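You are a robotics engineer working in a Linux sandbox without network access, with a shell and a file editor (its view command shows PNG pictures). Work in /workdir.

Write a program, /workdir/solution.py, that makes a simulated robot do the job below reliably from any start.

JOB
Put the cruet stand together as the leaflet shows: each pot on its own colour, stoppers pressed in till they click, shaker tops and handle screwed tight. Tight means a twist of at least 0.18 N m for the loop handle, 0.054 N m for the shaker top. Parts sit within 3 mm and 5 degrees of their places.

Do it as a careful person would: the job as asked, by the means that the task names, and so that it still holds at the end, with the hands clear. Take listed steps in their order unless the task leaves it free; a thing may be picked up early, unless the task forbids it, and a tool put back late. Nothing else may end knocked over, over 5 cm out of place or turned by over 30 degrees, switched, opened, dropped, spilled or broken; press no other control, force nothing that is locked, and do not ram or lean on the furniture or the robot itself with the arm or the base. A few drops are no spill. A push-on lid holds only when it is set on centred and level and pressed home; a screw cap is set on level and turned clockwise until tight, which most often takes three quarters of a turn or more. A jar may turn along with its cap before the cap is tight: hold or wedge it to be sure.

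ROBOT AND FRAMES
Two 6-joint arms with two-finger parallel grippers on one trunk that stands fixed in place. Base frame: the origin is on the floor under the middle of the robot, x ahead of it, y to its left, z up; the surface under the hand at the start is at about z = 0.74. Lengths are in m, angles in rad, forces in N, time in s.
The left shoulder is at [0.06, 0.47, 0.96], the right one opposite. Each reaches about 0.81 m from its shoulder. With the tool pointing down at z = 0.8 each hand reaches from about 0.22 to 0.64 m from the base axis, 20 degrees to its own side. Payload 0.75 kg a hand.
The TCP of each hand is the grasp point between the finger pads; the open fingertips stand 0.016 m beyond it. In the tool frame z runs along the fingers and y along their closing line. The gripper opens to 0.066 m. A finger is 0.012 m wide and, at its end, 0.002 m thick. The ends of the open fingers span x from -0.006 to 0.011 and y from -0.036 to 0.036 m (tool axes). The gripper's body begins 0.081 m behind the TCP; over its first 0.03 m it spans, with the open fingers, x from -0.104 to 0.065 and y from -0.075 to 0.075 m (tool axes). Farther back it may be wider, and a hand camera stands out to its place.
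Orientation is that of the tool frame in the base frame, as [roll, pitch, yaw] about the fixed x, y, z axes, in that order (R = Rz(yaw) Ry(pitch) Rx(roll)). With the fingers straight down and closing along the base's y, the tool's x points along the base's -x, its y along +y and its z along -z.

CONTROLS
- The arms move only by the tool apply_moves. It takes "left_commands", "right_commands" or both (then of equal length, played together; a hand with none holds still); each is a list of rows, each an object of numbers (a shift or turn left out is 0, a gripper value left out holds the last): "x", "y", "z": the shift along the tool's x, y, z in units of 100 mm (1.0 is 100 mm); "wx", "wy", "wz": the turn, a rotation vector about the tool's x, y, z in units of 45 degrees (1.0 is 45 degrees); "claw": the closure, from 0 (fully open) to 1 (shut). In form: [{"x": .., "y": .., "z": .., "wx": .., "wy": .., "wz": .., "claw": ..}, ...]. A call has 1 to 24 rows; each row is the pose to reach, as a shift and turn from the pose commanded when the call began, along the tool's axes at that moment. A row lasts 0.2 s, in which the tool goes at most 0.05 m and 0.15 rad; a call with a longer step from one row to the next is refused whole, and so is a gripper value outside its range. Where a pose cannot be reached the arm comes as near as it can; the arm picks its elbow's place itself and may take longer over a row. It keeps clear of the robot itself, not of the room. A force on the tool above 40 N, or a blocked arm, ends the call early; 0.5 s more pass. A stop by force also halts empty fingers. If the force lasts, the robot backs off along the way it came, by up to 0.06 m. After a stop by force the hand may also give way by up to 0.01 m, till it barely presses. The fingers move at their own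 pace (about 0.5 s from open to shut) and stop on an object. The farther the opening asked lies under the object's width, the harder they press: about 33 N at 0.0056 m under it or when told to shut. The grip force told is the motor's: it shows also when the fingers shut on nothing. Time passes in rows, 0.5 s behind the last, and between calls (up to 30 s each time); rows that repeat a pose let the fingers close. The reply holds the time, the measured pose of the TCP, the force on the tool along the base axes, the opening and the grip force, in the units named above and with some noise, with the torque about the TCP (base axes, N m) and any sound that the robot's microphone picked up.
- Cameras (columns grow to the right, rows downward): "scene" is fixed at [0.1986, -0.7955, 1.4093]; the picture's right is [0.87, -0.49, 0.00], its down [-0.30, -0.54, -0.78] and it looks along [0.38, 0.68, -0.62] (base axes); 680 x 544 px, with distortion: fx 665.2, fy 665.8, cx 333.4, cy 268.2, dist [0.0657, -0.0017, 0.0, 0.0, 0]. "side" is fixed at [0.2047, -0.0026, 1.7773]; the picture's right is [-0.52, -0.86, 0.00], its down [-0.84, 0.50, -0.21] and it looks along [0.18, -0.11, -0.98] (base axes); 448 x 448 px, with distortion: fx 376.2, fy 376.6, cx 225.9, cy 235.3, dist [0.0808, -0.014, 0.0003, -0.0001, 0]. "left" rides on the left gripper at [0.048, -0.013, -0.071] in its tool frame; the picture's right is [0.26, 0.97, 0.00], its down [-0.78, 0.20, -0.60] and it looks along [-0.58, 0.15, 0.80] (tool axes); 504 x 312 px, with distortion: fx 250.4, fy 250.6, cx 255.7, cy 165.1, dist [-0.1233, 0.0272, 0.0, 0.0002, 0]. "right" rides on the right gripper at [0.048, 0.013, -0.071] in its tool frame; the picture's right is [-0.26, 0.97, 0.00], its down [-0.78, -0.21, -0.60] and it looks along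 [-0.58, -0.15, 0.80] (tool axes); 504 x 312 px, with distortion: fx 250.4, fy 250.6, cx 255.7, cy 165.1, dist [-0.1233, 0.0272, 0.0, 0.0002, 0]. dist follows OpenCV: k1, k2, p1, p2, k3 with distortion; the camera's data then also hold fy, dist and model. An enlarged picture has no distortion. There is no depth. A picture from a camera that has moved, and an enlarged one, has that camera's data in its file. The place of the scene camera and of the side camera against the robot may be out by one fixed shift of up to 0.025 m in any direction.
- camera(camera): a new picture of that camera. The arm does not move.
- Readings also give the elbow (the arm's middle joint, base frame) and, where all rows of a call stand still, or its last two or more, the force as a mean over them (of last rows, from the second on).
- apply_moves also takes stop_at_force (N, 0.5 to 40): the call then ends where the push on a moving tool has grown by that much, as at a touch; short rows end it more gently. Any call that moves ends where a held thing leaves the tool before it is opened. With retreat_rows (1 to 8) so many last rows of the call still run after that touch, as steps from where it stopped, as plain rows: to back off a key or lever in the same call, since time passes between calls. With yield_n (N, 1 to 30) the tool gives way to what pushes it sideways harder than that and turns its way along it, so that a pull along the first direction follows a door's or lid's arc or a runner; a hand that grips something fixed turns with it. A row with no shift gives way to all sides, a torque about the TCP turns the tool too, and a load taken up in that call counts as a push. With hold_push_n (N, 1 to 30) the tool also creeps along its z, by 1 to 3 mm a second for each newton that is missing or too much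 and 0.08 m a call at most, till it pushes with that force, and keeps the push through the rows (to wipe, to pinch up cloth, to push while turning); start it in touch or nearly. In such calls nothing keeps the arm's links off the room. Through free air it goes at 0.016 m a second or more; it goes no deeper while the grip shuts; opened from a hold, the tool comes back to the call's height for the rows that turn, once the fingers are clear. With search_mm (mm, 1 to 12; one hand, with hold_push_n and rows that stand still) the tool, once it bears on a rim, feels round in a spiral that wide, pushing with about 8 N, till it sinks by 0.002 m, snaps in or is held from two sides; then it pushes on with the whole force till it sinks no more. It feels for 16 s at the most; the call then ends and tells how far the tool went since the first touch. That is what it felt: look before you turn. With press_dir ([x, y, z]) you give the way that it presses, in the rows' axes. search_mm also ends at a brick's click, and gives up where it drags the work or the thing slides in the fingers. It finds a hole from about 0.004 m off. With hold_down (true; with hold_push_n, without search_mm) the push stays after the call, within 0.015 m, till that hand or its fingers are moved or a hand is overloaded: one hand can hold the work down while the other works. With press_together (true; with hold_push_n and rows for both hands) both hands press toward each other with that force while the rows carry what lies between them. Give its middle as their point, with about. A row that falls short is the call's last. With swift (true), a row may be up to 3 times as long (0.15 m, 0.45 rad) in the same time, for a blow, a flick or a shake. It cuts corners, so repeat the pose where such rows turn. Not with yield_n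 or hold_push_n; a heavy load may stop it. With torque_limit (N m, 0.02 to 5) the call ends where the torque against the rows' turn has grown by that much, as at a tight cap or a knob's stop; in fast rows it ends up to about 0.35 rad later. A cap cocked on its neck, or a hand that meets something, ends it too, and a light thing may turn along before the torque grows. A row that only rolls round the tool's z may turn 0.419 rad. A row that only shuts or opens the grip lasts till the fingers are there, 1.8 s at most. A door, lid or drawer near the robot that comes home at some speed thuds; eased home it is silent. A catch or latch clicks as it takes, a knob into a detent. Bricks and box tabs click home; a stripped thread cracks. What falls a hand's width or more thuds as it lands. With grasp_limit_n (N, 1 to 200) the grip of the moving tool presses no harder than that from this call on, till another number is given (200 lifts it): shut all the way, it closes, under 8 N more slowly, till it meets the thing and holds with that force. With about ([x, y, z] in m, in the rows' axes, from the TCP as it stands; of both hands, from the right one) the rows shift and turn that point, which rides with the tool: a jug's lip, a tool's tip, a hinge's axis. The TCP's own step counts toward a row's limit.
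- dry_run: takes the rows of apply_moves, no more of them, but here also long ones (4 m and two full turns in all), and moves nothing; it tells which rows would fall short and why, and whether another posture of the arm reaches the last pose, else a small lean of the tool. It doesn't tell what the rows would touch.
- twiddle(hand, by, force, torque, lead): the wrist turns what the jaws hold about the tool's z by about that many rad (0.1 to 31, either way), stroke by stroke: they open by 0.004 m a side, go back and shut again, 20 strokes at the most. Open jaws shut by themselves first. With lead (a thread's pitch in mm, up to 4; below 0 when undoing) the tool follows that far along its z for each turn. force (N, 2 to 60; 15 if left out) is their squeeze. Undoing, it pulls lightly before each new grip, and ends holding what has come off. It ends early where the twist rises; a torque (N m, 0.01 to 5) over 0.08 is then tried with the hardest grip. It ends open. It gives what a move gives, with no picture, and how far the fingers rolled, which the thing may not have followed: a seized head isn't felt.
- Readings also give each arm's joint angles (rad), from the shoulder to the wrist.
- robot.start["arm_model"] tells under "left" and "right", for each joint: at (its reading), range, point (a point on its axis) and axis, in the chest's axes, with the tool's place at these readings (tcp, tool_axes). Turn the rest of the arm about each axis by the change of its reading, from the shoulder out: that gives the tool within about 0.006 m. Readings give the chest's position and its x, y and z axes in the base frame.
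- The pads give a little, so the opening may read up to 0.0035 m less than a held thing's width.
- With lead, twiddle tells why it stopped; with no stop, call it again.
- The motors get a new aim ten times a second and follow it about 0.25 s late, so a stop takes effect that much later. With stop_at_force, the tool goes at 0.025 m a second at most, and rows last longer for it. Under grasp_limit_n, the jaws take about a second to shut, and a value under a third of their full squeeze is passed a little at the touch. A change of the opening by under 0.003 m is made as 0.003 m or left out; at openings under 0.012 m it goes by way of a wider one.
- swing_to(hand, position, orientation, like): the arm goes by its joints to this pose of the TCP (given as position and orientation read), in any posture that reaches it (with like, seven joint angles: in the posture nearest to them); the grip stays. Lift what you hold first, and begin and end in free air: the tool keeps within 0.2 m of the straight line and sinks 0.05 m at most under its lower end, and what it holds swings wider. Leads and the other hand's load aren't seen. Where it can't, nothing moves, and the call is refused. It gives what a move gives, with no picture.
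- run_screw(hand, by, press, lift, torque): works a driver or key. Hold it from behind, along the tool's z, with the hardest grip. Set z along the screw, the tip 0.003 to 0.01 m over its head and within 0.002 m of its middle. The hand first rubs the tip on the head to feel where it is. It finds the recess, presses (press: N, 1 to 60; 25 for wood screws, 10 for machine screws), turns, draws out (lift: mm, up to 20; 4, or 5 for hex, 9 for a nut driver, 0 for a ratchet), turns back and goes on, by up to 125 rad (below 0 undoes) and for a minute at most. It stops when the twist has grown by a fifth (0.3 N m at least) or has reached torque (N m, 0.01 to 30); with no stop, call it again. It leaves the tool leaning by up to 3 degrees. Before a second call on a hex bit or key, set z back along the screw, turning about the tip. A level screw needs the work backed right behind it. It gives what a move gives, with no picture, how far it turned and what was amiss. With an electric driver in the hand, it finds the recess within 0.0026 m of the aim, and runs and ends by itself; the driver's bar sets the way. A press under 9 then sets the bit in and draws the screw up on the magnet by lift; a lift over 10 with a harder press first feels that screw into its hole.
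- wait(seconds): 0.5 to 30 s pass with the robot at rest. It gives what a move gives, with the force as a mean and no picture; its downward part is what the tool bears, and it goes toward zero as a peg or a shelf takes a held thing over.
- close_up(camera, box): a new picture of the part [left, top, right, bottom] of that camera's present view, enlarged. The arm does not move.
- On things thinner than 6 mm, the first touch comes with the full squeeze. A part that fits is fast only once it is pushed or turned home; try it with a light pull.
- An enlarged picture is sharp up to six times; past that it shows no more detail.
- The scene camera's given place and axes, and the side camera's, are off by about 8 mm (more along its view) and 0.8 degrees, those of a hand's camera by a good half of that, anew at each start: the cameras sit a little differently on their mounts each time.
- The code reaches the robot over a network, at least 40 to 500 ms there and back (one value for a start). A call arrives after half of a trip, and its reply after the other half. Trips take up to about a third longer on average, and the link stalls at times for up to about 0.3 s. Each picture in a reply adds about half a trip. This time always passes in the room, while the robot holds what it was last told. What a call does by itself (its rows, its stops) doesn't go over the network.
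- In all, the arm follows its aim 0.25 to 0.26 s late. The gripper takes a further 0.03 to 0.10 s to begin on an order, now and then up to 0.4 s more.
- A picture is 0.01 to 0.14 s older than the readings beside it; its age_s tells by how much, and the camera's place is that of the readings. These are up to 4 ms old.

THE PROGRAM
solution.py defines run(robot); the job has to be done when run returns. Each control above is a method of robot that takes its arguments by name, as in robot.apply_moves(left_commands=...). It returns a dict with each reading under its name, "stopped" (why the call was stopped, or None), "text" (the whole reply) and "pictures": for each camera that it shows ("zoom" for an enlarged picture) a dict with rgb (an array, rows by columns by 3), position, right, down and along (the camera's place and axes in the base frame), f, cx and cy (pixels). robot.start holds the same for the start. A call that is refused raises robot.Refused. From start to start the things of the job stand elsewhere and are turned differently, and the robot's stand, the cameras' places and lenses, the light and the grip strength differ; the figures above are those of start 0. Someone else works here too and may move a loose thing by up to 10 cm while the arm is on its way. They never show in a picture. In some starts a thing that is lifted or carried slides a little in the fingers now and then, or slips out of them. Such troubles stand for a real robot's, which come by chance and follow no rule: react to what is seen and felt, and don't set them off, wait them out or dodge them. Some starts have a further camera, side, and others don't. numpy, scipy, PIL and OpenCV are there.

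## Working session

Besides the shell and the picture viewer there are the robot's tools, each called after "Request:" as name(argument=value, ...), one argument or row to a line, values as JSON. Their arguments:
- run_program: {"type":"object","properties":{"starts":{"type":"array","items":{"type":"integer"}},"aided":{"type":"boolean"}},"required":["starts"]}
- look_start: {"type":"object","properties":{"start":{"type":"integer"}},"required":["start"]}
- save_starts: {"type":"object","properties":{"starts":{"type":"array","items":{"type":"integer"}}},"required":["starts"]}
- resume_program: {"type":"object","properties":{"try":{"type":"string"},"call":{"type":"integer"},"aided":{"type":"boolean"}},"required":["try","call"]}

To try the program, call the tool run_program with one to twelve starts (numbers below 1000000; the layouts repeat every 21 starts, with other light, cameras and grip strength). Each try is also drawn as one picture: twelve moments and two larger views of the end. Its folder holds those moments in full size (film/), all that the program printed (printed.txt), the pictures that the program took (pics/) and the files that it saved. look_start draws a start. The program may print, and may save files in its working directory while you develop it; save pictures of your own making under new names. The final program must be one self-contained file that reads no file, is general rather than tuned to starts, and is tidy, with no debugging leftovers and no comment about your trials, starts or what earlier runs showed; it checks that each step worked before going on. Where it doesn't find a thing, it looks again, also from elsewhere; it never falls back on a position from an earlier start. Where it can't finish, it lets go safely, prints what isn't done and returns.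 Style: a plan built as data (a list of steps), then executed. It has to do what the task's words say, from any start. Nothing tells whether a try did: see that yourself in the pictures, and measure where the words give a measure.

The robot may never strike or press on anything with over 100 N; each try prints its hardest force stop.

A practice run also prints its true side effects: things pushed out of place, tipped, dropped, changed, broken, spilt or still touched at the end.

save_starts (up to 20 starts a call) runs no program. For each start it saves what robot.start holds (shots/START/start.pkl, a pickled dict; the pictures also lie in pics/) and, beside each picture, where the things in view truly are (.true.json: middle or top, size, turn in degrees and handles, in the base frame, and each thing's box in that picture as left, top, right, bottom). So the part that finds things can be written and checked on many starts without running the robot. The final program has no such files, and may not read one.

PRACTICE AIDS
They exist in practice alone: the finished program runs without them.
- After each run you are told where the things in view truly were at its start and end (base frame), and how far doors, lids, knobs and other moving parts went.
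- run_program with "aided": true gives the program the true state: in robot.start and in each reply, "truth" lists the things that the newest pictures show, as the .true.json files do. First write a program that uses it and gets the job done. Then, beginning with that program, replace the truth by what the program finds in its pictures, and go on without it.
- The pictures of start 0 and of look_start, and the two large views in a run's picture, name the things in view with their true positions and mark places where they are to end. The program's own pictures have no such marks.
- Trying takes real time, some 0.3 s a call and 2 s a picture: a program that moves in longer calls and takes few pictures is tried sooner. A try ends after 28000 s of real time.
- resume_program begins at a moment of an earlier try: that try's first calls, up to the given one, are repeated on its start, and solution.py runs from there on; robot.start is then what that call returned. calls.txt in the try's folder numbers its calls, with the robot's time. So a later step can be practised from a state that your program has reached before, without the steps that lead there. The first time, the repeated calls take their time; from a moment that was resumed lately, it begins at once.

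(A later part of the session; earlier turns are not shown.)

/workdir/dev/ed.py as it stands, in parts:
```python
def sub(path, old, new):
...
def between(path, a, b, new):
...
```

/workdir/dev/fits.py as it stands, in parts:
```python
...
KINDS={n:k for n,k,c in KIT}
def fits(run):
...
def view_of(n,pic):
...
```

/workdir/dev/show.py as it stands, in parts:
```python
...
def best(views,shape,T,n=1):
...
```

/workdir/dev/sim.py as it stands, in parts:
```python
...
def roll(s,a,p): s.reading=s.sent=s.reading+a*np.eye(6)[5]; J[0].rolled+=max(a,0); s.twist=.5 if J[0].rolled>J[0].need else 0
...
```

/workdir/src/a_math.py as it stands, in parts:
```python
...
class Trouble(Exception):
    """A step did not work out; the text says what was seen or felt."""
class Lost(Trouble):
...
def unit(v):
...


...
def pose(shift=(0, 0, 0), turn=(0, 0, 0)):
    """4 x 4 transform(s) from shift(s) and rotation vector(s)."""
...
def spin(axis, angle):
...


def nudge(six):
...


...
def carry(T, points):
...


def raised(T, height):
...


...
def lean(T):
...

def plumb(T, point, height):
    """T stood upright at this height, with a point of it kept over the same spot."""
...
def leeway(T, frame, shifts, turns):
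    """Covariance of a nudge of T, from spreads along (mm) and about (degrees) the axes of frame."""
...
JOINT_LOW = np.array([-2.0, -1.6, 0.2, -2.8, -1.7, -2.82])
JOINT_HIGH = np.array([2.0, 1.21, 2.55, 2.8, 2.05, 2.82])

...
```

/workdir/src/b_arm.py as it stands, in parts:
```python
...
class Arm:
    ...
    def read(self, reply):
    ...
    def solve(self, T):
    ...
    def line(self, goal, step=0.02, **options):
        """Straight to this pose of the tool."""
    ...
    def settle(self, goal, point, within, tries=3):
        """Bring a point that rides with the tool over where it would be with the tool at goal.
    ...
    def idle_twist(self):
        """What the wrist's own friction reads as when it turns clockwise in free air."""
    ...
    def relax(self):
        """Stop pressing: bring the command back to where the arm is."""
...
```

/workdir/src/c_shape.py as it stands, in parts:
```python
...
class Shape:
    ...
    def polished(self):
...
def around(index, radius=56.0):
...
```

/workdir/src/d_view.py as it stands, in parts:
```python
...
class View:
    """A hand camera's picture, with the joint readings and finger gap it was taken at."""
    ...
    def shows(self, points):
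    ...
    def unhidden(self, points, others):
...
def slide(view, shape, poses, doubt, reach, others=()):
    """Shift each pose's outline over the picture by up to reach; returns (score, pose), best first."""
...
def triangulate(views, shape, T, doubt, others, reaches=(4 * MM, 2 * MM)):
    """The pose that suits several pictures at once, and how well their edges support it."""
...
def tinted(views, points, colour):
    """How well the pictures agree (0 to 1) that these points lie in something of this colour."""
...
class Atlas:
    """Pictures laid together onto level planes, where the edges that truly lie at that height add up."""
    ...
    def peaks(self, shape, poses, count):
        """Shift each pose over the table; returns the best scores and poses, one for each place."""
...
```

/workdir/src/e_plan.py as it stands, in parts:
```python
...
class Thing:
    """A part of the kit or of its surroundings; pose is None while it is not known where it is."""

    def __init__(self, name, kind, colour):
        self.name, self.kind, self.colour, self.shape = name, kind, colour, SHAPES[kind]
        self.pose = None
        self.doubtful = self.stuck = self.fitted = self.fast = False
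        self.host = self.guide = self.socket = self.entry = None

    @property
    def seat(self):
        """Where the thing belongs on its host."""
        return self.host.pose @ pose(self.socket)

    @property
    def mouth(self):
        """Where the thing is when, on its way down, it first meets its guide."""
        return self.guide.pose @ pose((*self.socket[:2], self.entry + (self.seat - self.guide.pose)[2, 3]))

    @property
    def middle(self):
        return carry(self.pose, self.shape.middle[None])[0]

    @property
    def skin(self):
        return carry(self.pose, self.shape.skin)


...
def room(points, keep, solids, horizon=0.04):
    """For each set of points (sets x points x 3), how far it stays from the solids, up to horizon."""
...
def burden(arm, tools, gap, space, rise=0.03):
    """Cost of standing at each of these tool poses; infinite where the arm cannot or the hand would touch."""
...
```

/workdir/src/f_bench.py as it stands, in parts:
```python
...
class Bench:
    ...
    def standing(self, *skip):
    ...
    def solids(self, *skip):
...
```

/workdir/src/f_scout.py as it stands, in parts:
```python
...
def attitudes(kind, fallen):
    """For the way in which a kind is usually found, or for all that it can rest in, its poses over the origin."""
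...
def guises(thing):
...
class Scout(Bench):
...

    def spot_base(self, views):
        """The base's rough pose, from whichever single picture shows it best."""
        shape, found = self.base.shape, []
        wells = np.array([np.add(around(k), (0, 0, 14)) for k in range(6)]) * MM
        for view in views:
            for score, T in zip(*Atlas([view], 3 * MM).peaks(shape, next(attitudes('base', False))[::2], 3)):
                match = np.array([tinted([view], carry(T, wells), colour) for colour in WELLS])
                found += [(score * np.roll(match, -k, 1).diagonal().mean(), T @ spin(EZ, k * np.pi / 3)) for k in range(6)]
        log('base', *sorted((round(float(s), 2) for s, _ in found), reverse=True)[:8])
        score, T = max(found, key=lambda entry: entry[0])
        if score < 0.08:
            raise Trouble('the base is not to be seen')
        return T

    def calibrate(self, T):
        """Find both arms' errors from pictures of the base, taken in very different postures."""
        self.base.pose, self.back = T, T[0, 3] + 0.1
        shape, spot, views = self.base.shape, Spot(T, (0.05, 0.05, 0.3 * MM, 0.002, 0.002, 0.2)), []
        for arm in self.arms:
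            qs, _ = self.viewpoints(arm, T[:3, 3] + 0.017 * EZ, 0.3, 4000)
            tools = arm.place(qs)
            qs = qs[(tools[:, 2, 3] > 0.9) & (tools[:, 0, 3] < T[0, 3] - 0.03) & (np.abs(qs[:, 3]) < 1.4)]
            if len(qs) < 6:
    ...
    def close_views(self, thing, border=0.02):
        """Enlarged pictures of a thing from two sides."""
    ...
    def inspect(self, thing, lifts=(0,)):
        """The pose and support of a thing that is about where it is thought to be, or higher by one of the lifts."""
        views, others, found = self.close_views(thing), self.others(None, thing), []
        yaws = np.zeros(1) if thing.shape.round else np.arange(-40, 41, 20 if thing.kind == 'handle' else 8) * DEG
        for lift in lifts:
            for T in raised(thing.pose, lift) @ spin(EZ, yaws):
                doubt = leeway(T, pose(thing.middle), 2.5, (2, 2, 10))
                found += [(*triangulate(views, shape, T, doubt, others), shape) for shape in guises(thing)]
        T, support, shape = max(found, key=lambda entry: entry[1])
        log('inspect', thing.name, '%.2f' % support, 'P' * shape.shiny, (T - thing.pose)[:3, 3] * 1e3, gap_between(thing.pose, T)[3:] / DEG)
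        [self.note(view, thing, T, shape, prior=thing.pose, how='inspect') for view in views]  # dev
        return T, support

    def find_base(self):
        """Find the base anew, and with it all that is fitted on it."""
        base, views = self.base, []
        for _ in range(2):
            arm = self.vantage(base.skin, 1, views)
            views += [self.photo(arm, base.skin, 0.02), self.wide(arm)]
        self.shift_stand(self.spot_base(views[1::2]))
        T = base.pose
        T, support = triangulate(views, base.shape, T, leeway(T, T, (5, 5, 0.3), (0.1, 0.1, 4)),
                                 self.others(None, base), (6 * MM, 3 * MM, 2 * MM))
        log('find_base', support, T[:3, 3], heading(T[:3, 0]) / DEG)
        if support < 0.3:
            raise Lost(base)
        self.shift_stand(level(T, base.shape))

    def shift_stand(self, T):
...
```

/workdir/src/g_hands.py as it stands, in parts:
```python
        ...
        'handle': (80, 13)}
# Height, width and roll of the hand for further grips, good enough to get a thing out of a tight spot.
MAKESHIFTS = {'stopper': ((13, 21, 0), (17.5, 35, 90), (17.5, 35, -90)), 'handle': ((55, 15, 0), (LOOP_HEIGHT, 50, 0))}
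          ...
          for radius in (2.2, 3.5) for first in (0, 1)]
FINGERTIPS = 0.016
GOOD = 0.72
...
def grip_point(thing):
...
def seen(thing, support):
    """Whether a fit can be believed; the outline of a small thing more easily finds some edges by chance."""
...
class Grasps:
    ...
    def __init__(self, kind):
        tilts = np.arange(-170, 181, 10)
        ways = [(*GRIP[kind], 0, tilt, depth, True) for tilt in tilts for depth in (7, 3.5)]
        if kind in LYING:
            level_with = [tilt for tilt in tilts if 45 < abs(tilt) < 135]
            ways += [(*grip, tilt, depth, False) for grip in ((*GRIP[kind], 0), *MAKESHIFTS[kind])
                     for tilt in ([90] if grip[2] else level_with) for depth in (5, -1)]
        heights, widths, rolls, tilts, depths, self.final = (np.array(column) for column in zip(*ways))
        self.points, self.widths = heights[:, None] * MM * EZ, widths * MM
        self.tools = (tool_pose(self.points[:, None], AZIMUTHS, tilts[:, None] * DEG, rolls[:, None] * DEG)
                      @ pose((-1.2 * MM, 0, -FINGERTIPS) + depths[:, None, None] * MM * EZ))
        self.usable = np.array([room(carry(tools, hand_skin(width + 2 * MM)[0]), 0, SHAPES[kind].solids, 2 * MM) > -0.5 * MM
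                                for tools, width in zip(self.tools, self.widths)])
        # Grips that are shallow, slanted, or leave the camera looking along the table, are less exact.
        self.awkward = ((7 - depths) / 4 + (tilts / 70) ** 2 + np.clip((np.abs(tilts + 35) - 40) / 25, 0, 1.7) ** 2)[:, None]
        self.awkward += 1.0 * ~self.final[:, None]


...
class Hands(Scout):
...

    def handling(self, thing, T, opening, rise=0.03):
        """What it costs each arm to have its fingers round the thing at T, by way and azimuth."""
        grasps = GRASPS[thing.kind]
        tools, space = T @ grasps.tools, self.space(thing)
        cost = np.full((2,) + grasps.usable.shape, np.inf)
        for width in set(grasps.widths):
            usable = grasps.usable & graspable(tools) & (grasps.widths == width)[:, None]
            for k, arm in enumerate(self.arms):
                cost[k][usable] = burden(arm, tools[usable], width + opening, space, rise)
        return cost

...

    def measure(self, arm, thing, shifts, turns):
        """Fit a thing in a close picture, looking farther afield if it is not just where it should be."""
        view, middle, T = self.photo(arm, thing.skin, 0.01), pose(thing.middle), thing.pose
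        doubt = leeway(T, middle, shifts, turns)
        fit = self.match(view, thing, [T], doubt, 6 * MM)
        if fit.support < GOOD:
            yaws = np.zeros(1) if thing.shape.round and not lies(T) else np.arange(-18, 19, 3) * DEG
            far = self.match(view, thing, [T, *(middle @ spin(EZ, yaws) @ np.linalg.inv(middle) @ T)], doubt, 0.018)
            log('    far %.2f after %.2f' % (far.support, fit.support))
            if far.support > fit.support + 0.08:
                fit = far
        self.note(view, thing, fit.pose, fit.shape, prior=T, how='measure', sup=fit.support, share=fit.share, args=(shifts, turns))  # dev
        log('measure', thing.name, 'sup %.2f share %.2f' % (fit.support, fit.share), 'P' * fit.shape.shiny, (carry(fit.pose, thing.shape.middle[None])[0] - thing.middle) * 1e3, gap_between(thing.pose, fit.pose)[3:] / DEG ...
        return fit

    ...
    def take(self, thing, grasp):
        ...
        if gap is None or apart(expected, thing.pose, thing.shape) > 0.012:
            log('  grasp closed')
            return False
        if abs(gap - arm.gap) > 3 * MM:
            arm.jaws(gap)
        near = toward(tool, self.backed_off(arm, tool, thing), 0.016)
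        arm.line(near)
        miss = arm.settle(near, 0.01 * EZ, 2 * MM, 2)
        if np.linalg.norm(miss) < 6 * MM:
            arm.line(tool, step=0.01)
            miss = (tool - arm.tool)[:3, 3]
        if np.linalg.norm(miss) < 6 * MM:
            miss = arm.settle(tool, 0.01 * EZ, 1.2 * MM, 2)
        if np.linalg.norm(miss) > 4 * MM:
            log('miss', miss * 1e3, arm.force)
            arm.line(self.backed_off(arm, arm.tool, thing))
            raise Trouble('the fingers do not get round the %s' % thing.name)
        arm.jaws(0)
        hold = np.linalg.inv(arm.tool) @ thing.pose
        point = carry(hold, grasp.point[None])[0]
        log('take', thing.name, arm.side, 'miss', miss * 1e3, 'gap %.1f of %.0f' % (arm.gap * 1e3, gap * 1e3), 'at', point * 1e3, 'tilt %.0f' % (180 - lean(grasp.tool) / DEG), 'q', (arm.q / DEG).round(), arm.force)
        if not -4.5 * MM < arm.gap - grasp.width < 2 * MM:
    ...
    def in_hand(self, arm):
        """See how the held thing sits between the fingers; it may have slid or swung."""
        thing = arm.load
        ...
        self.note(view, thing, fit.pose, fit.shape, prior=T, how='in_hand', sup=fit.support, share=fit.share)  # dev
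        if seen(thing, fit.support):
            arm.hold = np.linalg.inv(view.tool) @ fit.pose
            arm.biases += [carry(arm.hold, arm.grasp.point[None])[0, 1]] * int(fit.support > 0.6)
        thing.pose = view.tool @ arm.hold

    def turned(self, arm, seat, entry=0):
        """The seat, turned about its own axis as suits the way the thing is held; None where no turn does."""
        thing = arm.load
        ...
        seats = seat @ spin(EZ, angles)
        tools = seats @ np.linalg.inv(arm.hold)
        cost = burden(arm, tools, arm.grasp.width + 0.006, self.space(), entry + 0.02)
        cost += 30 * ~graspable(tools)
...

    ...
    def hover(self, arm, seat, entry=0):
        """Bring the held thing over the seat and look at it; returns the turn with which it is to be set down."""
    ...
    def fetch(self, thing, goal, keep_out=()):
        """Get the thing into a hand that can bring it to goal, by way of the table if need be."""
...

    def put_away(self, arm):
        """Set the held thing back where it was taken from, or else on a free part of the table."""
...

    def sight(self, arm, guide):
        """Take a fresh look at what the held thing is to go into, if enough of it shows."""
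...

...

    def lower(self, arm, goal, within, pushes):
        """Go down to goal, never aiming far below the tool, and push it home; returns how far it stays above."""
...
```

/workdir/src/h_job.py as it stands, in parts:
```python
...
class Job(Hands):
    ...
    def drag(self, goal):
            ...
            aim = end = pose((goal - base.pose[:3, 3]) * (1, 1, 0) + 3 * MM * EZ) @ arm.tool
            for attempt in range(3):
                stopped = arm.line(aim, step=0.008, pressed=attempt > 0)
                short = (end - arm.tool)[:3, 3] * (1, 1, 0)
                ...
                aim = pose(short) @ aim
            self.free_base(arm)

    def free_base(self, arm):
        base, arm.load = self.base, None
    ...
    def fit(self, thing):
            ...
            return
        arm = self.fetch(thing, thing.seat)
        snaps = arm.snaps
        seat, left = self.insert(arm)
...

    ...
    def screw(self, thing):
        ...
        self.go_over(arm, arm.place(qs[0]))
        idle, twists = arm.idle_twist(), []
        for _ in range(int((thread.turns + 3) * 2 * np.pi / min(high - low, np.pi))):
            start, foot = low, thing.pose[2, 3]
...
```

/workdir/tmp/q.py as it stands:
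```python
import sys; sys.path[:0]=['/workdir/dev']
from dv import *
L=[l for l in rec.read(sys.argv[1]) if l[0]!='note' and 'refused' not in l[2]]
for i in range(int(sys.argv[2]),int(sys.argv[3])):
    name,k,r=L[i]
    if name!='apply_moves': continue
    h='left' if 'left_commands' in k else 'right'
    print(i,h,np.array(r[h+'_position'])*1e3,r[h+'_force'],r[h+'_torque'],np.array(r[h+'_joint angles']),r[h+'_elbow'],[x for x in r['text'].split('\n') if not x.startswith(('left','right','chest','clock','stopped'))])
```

```bash
cd /workdir && cat > tmp/t4.py <<'EOF'
import sys; sys.path[:0]=['/workdir/src','/workdir/dev']
from fits import *
import collections
from g_hands import *
for run in sys.argv[1:]:
    F=fits(run); out=collections.defaultdict(list); last=None
    for n,pic in F:
        kind=KINDS[n['name']]
        if n.get('how') in('in_hand','measure') and n.get('sup',0)>.55 and n['share']>.5:
            v=view_of(n,pic); sh=SHAPES[kind]; sh=sh.polished() if n['shiny'] else sh; oth=[(SHAPES[k],T) for k,T in n['others']]
            T=n['pose']; mid=carry(T,sh.middle[None])[0]; ray=unit(mid-v.eye)
            if n['how']=='measure' and lean(T)<.1 and (abs(T[2,3]-TABLE)<.004 or kind=='gallery' and abs(T[2,3]-TABLE-.042)<.004):
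                z0=TABLE if T[2,3]<TABLE+.01 else TABLE+.042
                T0=plumb(T,sh.middle,T[2,3]); f=Fit(v,sh,T0,leeway(T0,pose(mid),6,(.2,.2,2)),oth,reach=1.5*MM); f=Fit(v,sh,f.pose,leeway(T0,pose(mid),6,(.2,.2,2)),oth,reach=1*MM)
                out[n['side']].append((n['name'],'m',np.linalg.norm(mid-v.eye)*1e3,(f.pose[2,3]-z0)/-ray[2]*1e3,-ray[2],f.support))
            if n['how']=='in_hand' and last and last['how']=='measure' and last['name']==n['name'] and abs(last['pose'][2,3]-TABLE)<.004 and lean(last['pose'])<.1:
                P=n['prior']; f=Fit(v,sh,T,leeway(T,pose(mid),6,(.5,.5,2)),oth,reach=1.*MM)
                out[n['side']].append((n['name'],'h',np.linalg.norm(mid-v.eye)*1e3,(carry(f.pose,sh.middle[None])-carry(P,sh.middle[None]))[0,2]/-ray[2]*1e3,-ray[2],f.support))
        last=n
    for s in out:
        print(run,s,'errors',np.round([n for n,p in F if n['side']==s][0]['errors'][6:12]*1e3,1))
        for how in 'mh': print('  ',how,'median %.1f:'%np.median([o[3] for o in out[s] if o[1]==how] or [0]),' '.join('%s@%d:%.1f'%(o[0].split()[-1][:4],o[2],o[3]) for o in out[s] if o[1]==how))
EOF
OMP_NUM_THREADS=1 python3 tmp/t4.py 026_start43 026_start47 026_start49 026_start62 026_start66 026_start48
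```

```text
026_start43 right errors [ 8.8 -0.   1.   4.1 -3.5  5.2]
   m median 0.0: crue@185:-0.0 crue@186:0.6 croc@160:-0.8 croc@163:-0.3 base@138:-0.1 coll@149:1.1 gall@147:-0.5 gall@146:1.1 crue@182:0.5 gall@223:-1.0 crue@185:0.6 crue@183:0.1 shak@157:-0.5 gall@182:1.1 shak@159:-1.9 top@138:1.0 top@143:0.2 croc@166:-0.7 line@166:0.2 lid@148:-1.1
   h median 0.0: crue@127:0.0 croc@105:-0.2 coll@92:0.8 crue@125:-0.6 crue@132:0.8 crue@125:-0.1 shak@101:0.1 shak@103:-1.3 top@87:1.2 top@86:0.9 croc@106:-0.3 line@107:0.6 lid@92:-0.1
026_start43 left errors [-3.5 -1.1 -1.  -0.7  0.7  4.7]
   m median 0.7: gall@149:0.6 gall@149:0.8
   h median 0.9: gall@94:0.9
026_start47 right errors [ 3.1 -2.2 -0.   1.8 -0.7  3.9]
   m median 1.9: top@139:1.9 top@142:1.8 base@142:0.7 gall@150:2.3 gall@151:1.2 crue@185:2.3 crue@184:2.1 gall@150:0.9 gall@148:1.7 crue@184:2.4 crue@189:2.2 crue@186:2.7 shak@158:0.3 top@142:1.1 top@145:1.9
   h median 2.4: top@88:2.7 crue@134:2.5 crue@133:2.3 crue@134:2.2 crue@134:2.6 shak@102:2.1 top@86:2.1 top@86:2.8
026_start47 left errors [ 1.9 -0.2  0.1  1.   0.3 -4.5]
   m median -0.0: base@151:-0.3 coll@154:0.4 base@207:-1.1 gall@162:-0.2 base@201:-1.2 gall@161:0.6 shak@168:0.1 gall@204:0.4
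   h median 0.7: coll@101:1.7 gall@102:0.5 shak@116:0.7
026_start49 right errors [-0.8 -6.1  2.1 -1.  -1.   3.9]
   m median 1.1: coll@150:1.0 coll@149:1.3 base@139:0.4 shak@163:0.6 shak@159:1.3 base@138:1.2 coll@146:1.0 base@182:1.2 gall@153:1.1 gall@150:0.8 crue@181:1.7 crue@188:1.4 gall@231:1.4 crue@182:0.9 shak@163:1.1 shak@156:0.5 top@142:1.6 croc@165:0.9 line@164:1.1 lid@153:1.3
   h median 1.8: coll@92:1.4 shak@102:1.7 coll@90:1.7 crue@127:2.2 crue@129:0.3 crue@132:2.1 shak@104:1.9 shak@103:1.5 top@87:1.8 croc@107:1.3 line@111:2.0 lid@94:2.2
026_start49 left errors [-4.3  2.1  2.2  0.8  1.  -9.9]
   m median 1.7: gall@161:0.1 gall@168:3.7 top@161:2.0 top@161:1.5
   h median 0.9: gall@109:-0.1 top@101:2.0
026_start62 right errors [ 5.3 -2.8  1.1  0.4 -2.3  2.7]
   m median 0.9: lid@152:0.5 lid@150:0.4 coll@149:0.7 coll@147:1.6 base@141:0.4 coll@148:1.7 base@190:-0.3 gall@150:1.7 gall@151:1.9 crue@185:0.2 crue@185:1.9 crue@187:1.0 gall@241:-0.0 shak@161:0.9 top@143:1.0 top@142:2.6 croc@164:0.7 line@165:1.3 lid@151:-0.1
   h median 1.8: lid@95:1.8 coll@92:1.4 coll@93:2.1 crue@129:1.6 crue@131:0.7 shak@110:1.6 top@88:2.4 top@88:5.5 croc@105:2.1 line@109:2.6 lid@95:1.6
026_start62 left errors [ 4.9 -0.2  0.9  2.9  2.3  4.7]
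   m median 1.5: base@136:0.6 gall@151:2.3 gall@151:1.5 crue@183:1.6 shak@159:0.5
   h median 1.4: crue@128:1.8 shak@107:1.0
026_start66 right errors [ 0.2 -1.6  0.2 -0.2  4.7 -1.9]
   m median 0.2: shak@171:-0.3 shak@167:0.6 lid@159:0.2 lid@156:0.3
   h median 0.2: shak@109:0.4 lid@101:0.1
026_start66 left errors [-4.5  2.7 -2.4  1.3 -1.5  8.4]
   m median 0.2: base@139:0.3 top@142:0.1
   h median 0.0: 
026_start48 left errors [-12.6   2.5   0.4  -3.1   0.9  -7. ]
   m median -0.6: base@151:-0.6
   h median 0.0: 
```

```bash
cd /workdir && cat > tmp/t5.py <<'EOF'
import sys,re; sys.path[:0]=['/workdir/src','/workdir/dev']
import numpy as np,glob
np.set_printoptions(precision=2,suppress=True,linewidth=220)
A=[];B=[]
for f in glob.glob('runs/026_*/log.txt'):
    L=open(f).read().split('\n')
    for i,l in enumerate(L):
        if ' probe ' in l:
            v=[np.array(x.split(),float) for x in re.findall(r'\[([-\d. e]+)\]',l)[1:]]
            at=[m for m in L[i+1:i+5] if '  at ' in m][0]; a=np.array(re.findall(r'\[([-\d. e]+)\]',at)[1].split(),float)
            A.append(np.r_[(v[1]-v[0]),a-v[1]])
A=np.array(A); e=np.hypot(A[:,0],A[:,1]); print(len(A),'lateral err pct',np.percentile(e,[25,50,75,90,100]),'z',np.percentile(A[:,2],[0,10,50,90,100]),'drift',np.percentile(np.hypot(A[:,3],A[:,4]),[25,50,75,90]))
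EOF
python3 tmp/t5.py; python3 tmp/q.py 026_start62 430 440 | cut -c1-150;  python3 tmp/q.py 026_start43 373 384 | cut -c1-150
```

```text
81 lateral err pct [0.46 0.68 0.9  0.99 3.17] z [-1.89  0.55  2.66  5.    6.7 ] drift [0.62 1.02 1.52 2.14]
431 right [ 425.7 -136.2  906.9] [0.9, 0.0, 0.3] [-0.02, 0.01, 0.02] [ 0.75  0.53  0.    1.32 -0.04  1.27 -0.01] [0.208, -0.331, 1.189] []
432 right [ 426.1 -137.8  903.5] [-0.1, -0.4, -0.5] [-0.01, 0.02, 0.03] [ 0.75  0.53  0.    1.33 -0.04  1.26 -0.01] [0.208, -0.331, 1.189] []
433 right [ 427.5 -139.1  902.2] [-1.2, -0.5, 0.0] [-0.02, 0.02, -0.02] [ 0.75  0.53  0.    1.33 -0.04  1.26 -0.01] [0.2089, -0.3309, 1.188] []
434 right [ 427.8 -139.2  899.9] [0.0, -0.3, 0.6] [0.0, 0.0, -0.03] [ 0.75  0.53  0.    1.33 -0.05  1.25 -0.01] [0.2089, -0.3309, 1.188] []
435 right [ 426.8 -138.   898.4] [0.0, 0.6, 0.6] [-0.07, 0.0, 0.0] [ 0.75  0.54  0.    1.34 -0.04  1.25 -0.01] [0.2089, -0.3309, 1.188] []
436 right [ 428.1 -138.8  897. ] [1.3, 0.9, -1.0] [-0.03, 0.09, 0.01] [ 0.75  0.54  0.    1.34 -0.04  1.24 -0.01] [0.21, -0.33, 1.1871] []
437 right [ 426.  -140.3  895.6] [-1.6, -2.6, -1.0] [0.02, -0.04, 0.03] [ 0.75  0.54  0.    1.34 -0.04  1.25 -0.01] [0.21, -0.33, 1.1871] []
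438 right [ 426.  -138.6  886.3] [0.6, 0.7, 1.0] [0.09, -0.06, -0.01] [ 0.75  0.55  0.    1.36 -0.04  1.22 -0.01] [0.212, -0.329, 1.1852] []
439 right [ 426.  -138.5  876.5] [0.8, 1.1, 0.5] [0.03, -0.06, 0.0] [ 0.75  0.56  0.    1.37 -0.04  1.2  -0.01] [0.2141, -0.327, 1.182] []
374 right [ 529.8 -134.7  915.3] [0.3, 0.5, 0.1] [0.0, 0.03, 0.07] [0.61 0.69 0.   1.02 0.02 1.22 0.08] [0.2542, -0.3329, 1.1529] []
375 right [ 528.6 -134.   910.9] [-2.2, -0.9, 0.5] [-0.03, 0.0, -0.02] [0.61 0.7  0.   1.02 0.02 1.21 0.07] [0.255, -0.3321, 1.1511] []
376 right [ 529.8 -133.4  908. ] [1.2, 1.0, 1.1] [-0.04, 0.06, -0.06] [0.61 0.7  0.   1.03 0.02 1.2  0.07] [0.256, -0.3319, 1.1509] []
377 right [ 529.9 -133.4  905.3] [1.0, 0.0, 0.3] [-0.03, 0.07, -0.06] [0.61 0.7  0.   1.04 0.02 1.19 0.07] [0.256, -0.332, 1.1501] []
378 right [ 527.9 -135.2  900.5] [-1.1, -1.8, 0.2] [0.07, -0.02, -0.02] [0.61 0.71 0.   1.04 0.02 1.2  0.07] [0.2569, -0.331, 1.1491] []
379 right [ 530.5 -133.8  906.1] [4.8, 3.3, -1.7] [0.02, 0.02, 0.0] [0.62 0.7  0.   1.04 0.02 1.18 0.08] [0.2551, -0.3321, 1.152] []
380 right [ 532.4 -132.7  900.4] [-0.1, 0.4, 1.3] [-0.05, 0.09, 0.06] [0.62 0.7  0.   1.05 0.01 1.15 0.08] [0.2549, -0.332, 1.1501] []
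381 right [ 532.6 -132.5  899. ] [0.7, 0.8, 3.0] [-0.04, 0.14, 0.06] [0.62 0.7  0.   1.06 0.01 1.14 0.08] [0.256, -0.3319, 1.1501] []
382 right [ 528.1 -136.1  895.1] [-5.9, -3.0, 0.5] [0.16, -0.1, 0.05] [0.62 0.71 0.   1.06 0.01 1.17 0.08] [0.256, -0.331, 1.1491] []
383 right [ 530.8 -130.9  886.5] [-1.0, -1.0, 0.6] [-0.15, 0.26, 0.0] [0.62 0.73 0.   1.06 0.01 1.14 0.09] [0.258, -0.328, 1.145] []
```

```bash
cd /workdir && cp -r src tmp/src_026 && cat dev/ed.py && cat > tmp/e1.py <<'EOF'
import sys; sys.path.insert(0,'/workdir/dev'); from ed import *
# --- arm: learned camera depth
sub(B,'''    @property
    def mount(self):
        return self.told_mount @ nudge(self.errors[9:])

    @property
    def pads(self):
        """The middle between the pads in the tool frame, as held things have shown it."""
        return EY * np.median(self.biases or 0)
''','''    @property
    def bias(self):
        """As held things have shown it: how far the middle of the pads lies aside, and the camera ahead."""
        return np.clip(np.median(self.biases or [(0, 0)], 0), -3 * MM, 3 * MM)

    @property
    def mount(self):
        return self.told_mount @ nudge(self.errors[9:]) @ pose(self.bias[1] * EZ)

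    @property
    def pads(self):
        return self.bias[0] * EY
''')
sub(A,'JOINT_HIGH = np.array([2.0, 1.21,','JOINT_HIGH = np.array([2.0, 1.22,')
sub(G,'''        if seen(thing, fit.support):
            arm.hold = np.linalg.inv(view.tool) @ fit.pose
            arm.biases += [carry(arm.hold, arm.grasp.point[None])[0, 1]] * int(fit.support > 0.6)
''','''        if seen(thing, fit.support):
            expected, found = carry(np.linalg.inv(view.frame) @ [T, fit.pose], arm.grasp.point[None])[:, 0]
            if fit.support > 0.6:
                arm.biases.append((carry(arm.mount, found[None])[0, 1], arm.bias[1] + expected[2] - found[2]))
            arm.hold = arm.mount @ np.linalg.inv(view.frame) @ fit.pose
            log('    bias', arm.side, arm.bias * 1e3)
''')
# --- grasps
between(G,'# Height, width and roll of the hand for further','FINGERTIPS = 0.016','''# Height, width, roll and tilts of further grips, good enough to get a thing out of a tight or a far spot.
ACROSS, REACHING = [tilt for tilt in range(-130, 131, 10) if abs(tilt) >= 50], (-70, -60, -50, 50, 60, 70)
MAKESHIFTS = {**{kind: [(*GRIP[kind], 0, REACHING)] for kind in GRIP},
              'collar': [(25, 20, 0, REACHING)], 'shaker': [(57, 28.6, 0, REACHING)],
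              'stopper': [(25.5, 20, 0, ACROSS), (13, 21, 0, ACROSS), (17.5, 35, 90, [90]), (17.5, 35, -90, [90])],
              'handle': [(80, 13, 0, ACROSS), (55, 15, 0, ACROSS), (LOOP_HEIGHT, 50, 0, ACROSS)]}
# Sideways offsets at which a part is offered to its place, in rounds of four with a fresh look before each.
PROBES = np.vstack([[(0, 0, 0)] + [around(i, radius) for i in range(first, 6, 2)]
                    for radius in (2.2, 3.5) for first in (0, 1)]) * MM
''')
between(G,'        tilts = np.arange(-170, 181, 10)\n','        heights, widths, rolls','''        ways = [(*GRIP[kind], 0, tilt, depth, True) for tilt in range(-170, 181, 10) for depth in (7, 3.5)]
        ways += [(*grip, tilt, depth, False) for *grip, tilts in MAKESHIFTS[kind] for tilt in tilts for depth in (5, -1)]
''')
sub(G,'''    def handling(self, thing, T, opening, rise=0.03):
        """What it costs each arm to have its fingers round the thing at T, by way and azimuth."""
        grasps = GRASPS[thing.kind]
        tools, space = T @ grasps.tools, self.space(thing)
''','''    def handling(self, thing, T, opening, rise=0.03, without=()):
        """What it costs each arm to have its fingers round the thing at T, by way and azimuth."""
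        grasps = GRASPS[thing.kind]
        tools, space = T @ grasps.tools, self.space(thing, *without)
''')
# --- measure with limited reach
sub(G,'''    def measure(self, arm, thing, shifts, turns):''','''    def measure(self, arm, thing, shifts, turns, farthest=0.018):''')
sub(G,'''        fit = self.match(view, thing, [T], doubt, 6 * MM)
        if fit.support < GOOD:
''','''        fit = self.match(view, thing, [T], doubt, min(6 * MM, farthest))
        if fit.support < GOOD:
''')
sub(G,'@ np.linalg.inv(middle) @ T)], doubt, 0.018)','@ np.linalg.inv(middle) @ T)], doubt, farthest)')
# --- take
sub(G,'''        if np.linalg.norm(miss) < 6 * MM:
            arm.line(tool, step=0.01)
            miss = (tool - arm.tool)[:3, 3]
        if np.linalg.norm(miss) < 6 * MM:
            miss = arm.settle(tool, 0.01 * EZ, 1.2 * MM, 2)
        if np.linalg.norm(miss) > 4 * MM:''','''        if np.linalg.norm(miss) < 7 * MM:
            arm.line(tool, step=0.01)
            miss = (tool - arm.tool)[:3, 3]
        if np.linalg.norm(miss) < 8 * MM:
            miss = arm.settle(tool, 0.01 * EZ, 1.2 * MM, 2)
        if np.linalg.norm(miss * (1, 1, 0.75)) > 4 * MM:''')
sub(G,'''        tools = seats @ np.linalg.inv(arm.hold)
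''','''        tools = raised(seats @ np.linalg.inv(arm.hold), (3 + self.failures) * MM)
''')
sub(G,'''    def put_away(self, arm):''','''    def make_room(self, thing):
        """Move neighbours away for as long as they keep every hand from the thing."""
        def cost(*without):
            return self.handling(thing, thing.pose, 0.008, without=without).min()

        for _ in range(3):
            near = [other for other in self.standing(thing) if other.host and not (other.fitted or other.stuck)
                    and np.linalg.norm(other.middle - thing.middle) < 0.13 + other.shape.radius]
            if np.isfinite(cost()) or np.isinf(cost(*near)):
                return
            other = min(near, key=lambda other: (cost(other), np.linalg.norm(other.middle - thing.middle)))
            log('make room for', thing.name, other.name)
            self.fetch(other, None, [rod(1000 * thing.middle - 50 * EZ, 1000 * thing.middle + 200 * EZ, 70)])

    def put_away(self, arm):''')
between(G,'    def sight(self, arm, guide):','    def lower(self','''    def sight_stand(self, arm):
        """Take a fresh look at the gallery, or else the base; returns whether it was seen, or None if it is hidden."""
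        landmark = self.things['gallery'] if self.things['gallery'].fitted else self.base
        fit = self.measure(arm, landmark, (1.5, 1.5, 0.7), (0.3, 0.3, 2))
        if fit.share < 0.14:
            return None
        if seen(landmark, fit.support - 0.1):
            T = plumb(fit.pose, grip_point(landmark), landmark.pose[2, 3])
            self.shift_stand(pose((T - self.base.pose)[:3, 3] * (1, 1, 0)) @ self.base.pose)
            landmark.pose = T
        return seen(landmark, fit.support - 0.1)

    def peephole(self, arm, pot):
        """The least step aside after which neither the held thing nor anything else hides the pot's mouth."""
        rim, load = pot.skin[pot.skin[:, 2] > pot.skin[:, 2].max() - 0.008], arm.load.shape
        steps = MM * np.array([(0, 0, 0)] + [np.add(around(i, radius), (0, 0, lift))
                                             for radius in (20, 40) for i in range(6) for lift in (0, 25)])
        tools, merits = pose(steps) @ arm.tool, -5 * np.linalg.norm(steps, axis=1)
        free = np.isfinite(burden(arm, tools, arm.gap, self.space(), 0))
        free &= room(carry(tools @ arm.hold, load.skin), 0, self.solids()) > 0.01
        for k in np.flatnonzero(free):
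            lens = View(arm.first_picture, arm, arm.solve(tools[k]) - arm.offset)
            others = self.others(None, pot) + [(load, tools[k] @ arm.hold)]
            merits[k] += min(0.85, np.mean(lens.shows(rim) & lens.unhidden(rim, others)))
        log('peephole', steps[merits.argmax()] * 1e3, '%.2f from %.2f' % (merits.max(), merits[0]))
        return steps[merits.argmax()]

    def sight(self, arm, guide):
        """Take a fresh look at the stand, and at the pot in it if the held thing is to go onto that."""
        stand = self.sight_stand(arm)
        if guide.kind in ('base', 'gallery'):
            if stand is False:
                raise Lost(guide)
            return
        start, step = arm.q, self.peephole(arm, guide)
        if step.any():
            self.go(arm, arm.solve(pose(step) @ arm.tool))
        fit = self.measure(arm, guide, (1.2, 1.2, 0.7), 1, 3 * MM if stand else 0.018)
        if fit.share > 0.25 and seen(guide, fit.support):
            guide.pose = plumb(fit.pose, grip_point(guide), guide.pose[2, 3])
        elif not stand:
            raise Lost(guide)
        if step.any():
            self.go(arm, start)

    def insert(self, arm):
        """Lower the held thing into its place, feeling for the way in; returns its seat and how far it is above."""
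        thing, bite, entered = arm.load, min(arm.load.entry, 0.008), False
        for count, probe in enumerate(PROBES):
            if entered or count % 4 == 0:
                turn = self.hover(arm, thing.seat, thing.entry)
                self.sight(arm, thing.guide)
            aim, foot = pose(probe) @ thing.mouth @ turn @ np.linalg.inv(arm.hold), arm.hold[:3, 3]
            arm.line(raised(aim, 0.012))
            arm.settle(raised(aim, 0.01), foot, 1.5 * MM, 2)
            arm.lift((aim - arm.tool)[2, 3] + 0.004, 0.004)
            arm.settle(raised(aim, 0.003), foot, 1 * MM, 5)
            aim = raised(arm.tool, (aim - arm.tool)[2, 3])
            log('probe', probe * 1e3, 'from', (arm.tool @ arm.hold - thing.mouth)[:3, 3] * 1e3)
            entered = self.lower(arm, raised(aim, -bite), 0.4 * bite, (3,)) < max(0.6 * bite, 2.2 * MM)
            log('  at', (arm.tool @ arm.hold - thing.mouth)[:3, 3] * 1e3, arm.force)
            if entered:
                shift = (thing.seat - (thing.mouth + arm.tool @ arm.hold) / 2)[:3, 3] * (1, 1, 0)
                left = self.lower(arm, pose(shift) @ raised(aim, -thing.entry), 2.5 * MM, (8, 11, 14))
                log('  down', (arm.tool @ arm.hold - thing.seat)[:3, 3] * 1e3, arm.force)
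                if left < 0.008:
                    return thing.seat @ turn, left
            arm.relax()
            arm.line(raised(aim, 0.006), step=0.008)
        raise Lost(thing.guide)

''')
# --- inspect
between(S,'        views, others, found = self.close_views(thing), self.others(None, thing), []\n',"        T, support, shape = max(found, key=lambda entry: entry[1])\n        log('inspect'",'''        views, others, middle, found = self.close_views(thing), self.others(None, thing), pose(thing.middle), []
        yaws = np.zeros(1) if thing.shape.round else np.arange(-40, 41, 20 if thing.kind == 'handle' else 8) * DEG
        upright = [T for lift in lifts for T in raised(thing.pose, lift) @ spin(EZ, yaws)]
        tipped = [middle @ pose(turn=around(i, 10 * DEG)) @ np.linalg.inv(middle) @ raised(thing.pose, lifts[-1] / 2)
                  for i in range(6)]
        for shape in guises(thing):
            slid = [slide(view, shape, upright + tipped, leeway(thing.pose, middle, (5, 5, 0.5), 0.1), 9 * MM, others)
                    for view in views]
            for T in upright + [T for best in slid for _, T in best[:3]]:
                found.append((*triangulate(views, shape, T, leeway(T, middle, 2.5, (2, 2, 10)), others), shape))
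''')
sub(S,'is about where it is thought to be, or higher by one of the lifts."""','is about where it is thought to be, tipped, or a lift higher."""')
# --- base
between(S,'    def spot_base(self, views):','    def calibrate','''    def spot_base(self, views, least=0.08):
        """The base's rough pose, from whichever single picture shows it best."""
        shape, found = self.base.shape, []
        wells = np.array([np.add(around(k), (0, 0, 14)) for k in range(6)]) * MM
        for pot in self.standing():
            if pot.fitted and pot.guide.kind == 'gallery':
                wells[WELLS.index(pot.colour)] += pot.shape.middle
        for view in views:
            for score, T in zip(*Atlas([view], 3 * MM).peaks(shape, next(attitudes('base', False))[::2], 3)):
                match = np.array([tinted([view], carry(T, wells), colour) for colour in WELLS])
                found += [(score * np.roll(match, -k, 1).diagonal().mean(), T @ spin(EZ, k * np.pi / 3)) for k in range(6)]
        log('base', *sorted((round(float(s), 2) for s, _ in found), reverse=True)[:8])
        score, T = max(found, key=lambda entry: entry[0])
        if score < least:
            raise Trouble('the base is not to be seen')
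        return T

''')
between(S,'        self.shift_stand(self.spot_base(views[1::2]))\n',"        log('find_base'",'''        found, built_on = [], self.things['collar'].fitted
        for T in [self.spot_base(views[1::2], 0 if built_on else 0.08), base.pose][:1 + built_on]:
            self.shift_stand(T)
            T, support = triangulate(views, base.shape, T, leeway(T, T, (5, 5, 0.3), (0.1, 0.1, 4)),
                                     self.others(None, base), (6 * MM, 3 * MM, 2 * MM))
            found.append((support + 0.05 * len(found), T))
        support, T = max(found, key=lambda entry: entry[0])
''')
# --- job
between(H,'            for attempt in range(3):\n                stopped = arm.line(aim, step=0.008','            self.free_base(arm)\n\n    def free_base','''            for attempt in range(5):
                stopped = arm.line(aim, step=0.006, pressed=attempt > 0, rest=3)
                short = (end - arm.tool)[:3, 3] * (1, 1, 0)
                log('  drag', (end - arm.tool)[:3, 3] * 1e3, arm.force, arm.gap * 1e3)
                if stopped or np.linalg.norm(short) < 4 * MM:
                    break
                if np.linalg.norm(short + (aim - end)[:3, 3]) < 0.025:
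                    aim = pose(short) @ aim
''')
sub(H,'''        arm = self.fetch(thing, thing.seat)
''','''        self.make_room(thing)
        arm = self.fetch(thing, thing.seat)
''')
sub(H,'''        idle, twists = arm.idle_twist(), []
''','''        fit = self.measure(arm, thing, (2, 2, 1.5), (1.5, 1.5, 6), 8 * MM)
        if seen(thing, fit.support - 0.08):
            thing.pose = plumb(fit.pose, grip_point(thing), thing.pose[2, 3])
            centre[:2, 3] = thing.pose[:2, 3]
        idle, twists = arm.idle_twist(), []
''')
EOF
python3 tmp/e1.py && echo ok
```

```text
def sub(path, old, new):
    s=open(path).read(); assert s.count(old)==1,(path,old,s.count(old)); open(path,'w').write(s.replace(old,new))
def between(path, a, b, new):
    s=open(path).read(); assert s.count(a)==1,(path,a,s.count(a)); i=s.index(a); j=s.index(b,i) if b else len(s); open(path,'w').write(s[:i]+new+s[j:])
A,B,C,D,E,F,S,G,H=('/workdir/src/%s.py'%n for n in 'a_math b_arm c_shape d_view e_plan f_bench f_scout g_hands h_job'.split())
ok
```

```bash
cd /workdir && wc -l src/* && ls dev runs
```

```text
      0 src/__pycache__
    146 src/a_math.py
    189 src/b_arm.py
    180 src/c_shape.py
    365 src/d_view.py
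    134 src/e_plan.py
    133 src/f_bench.py
    301 src/f_scout.py
    439 src/g_hands.py
    355 src/h_job.py
   2242 totalwc: src/__pycache__: Is a directory
```

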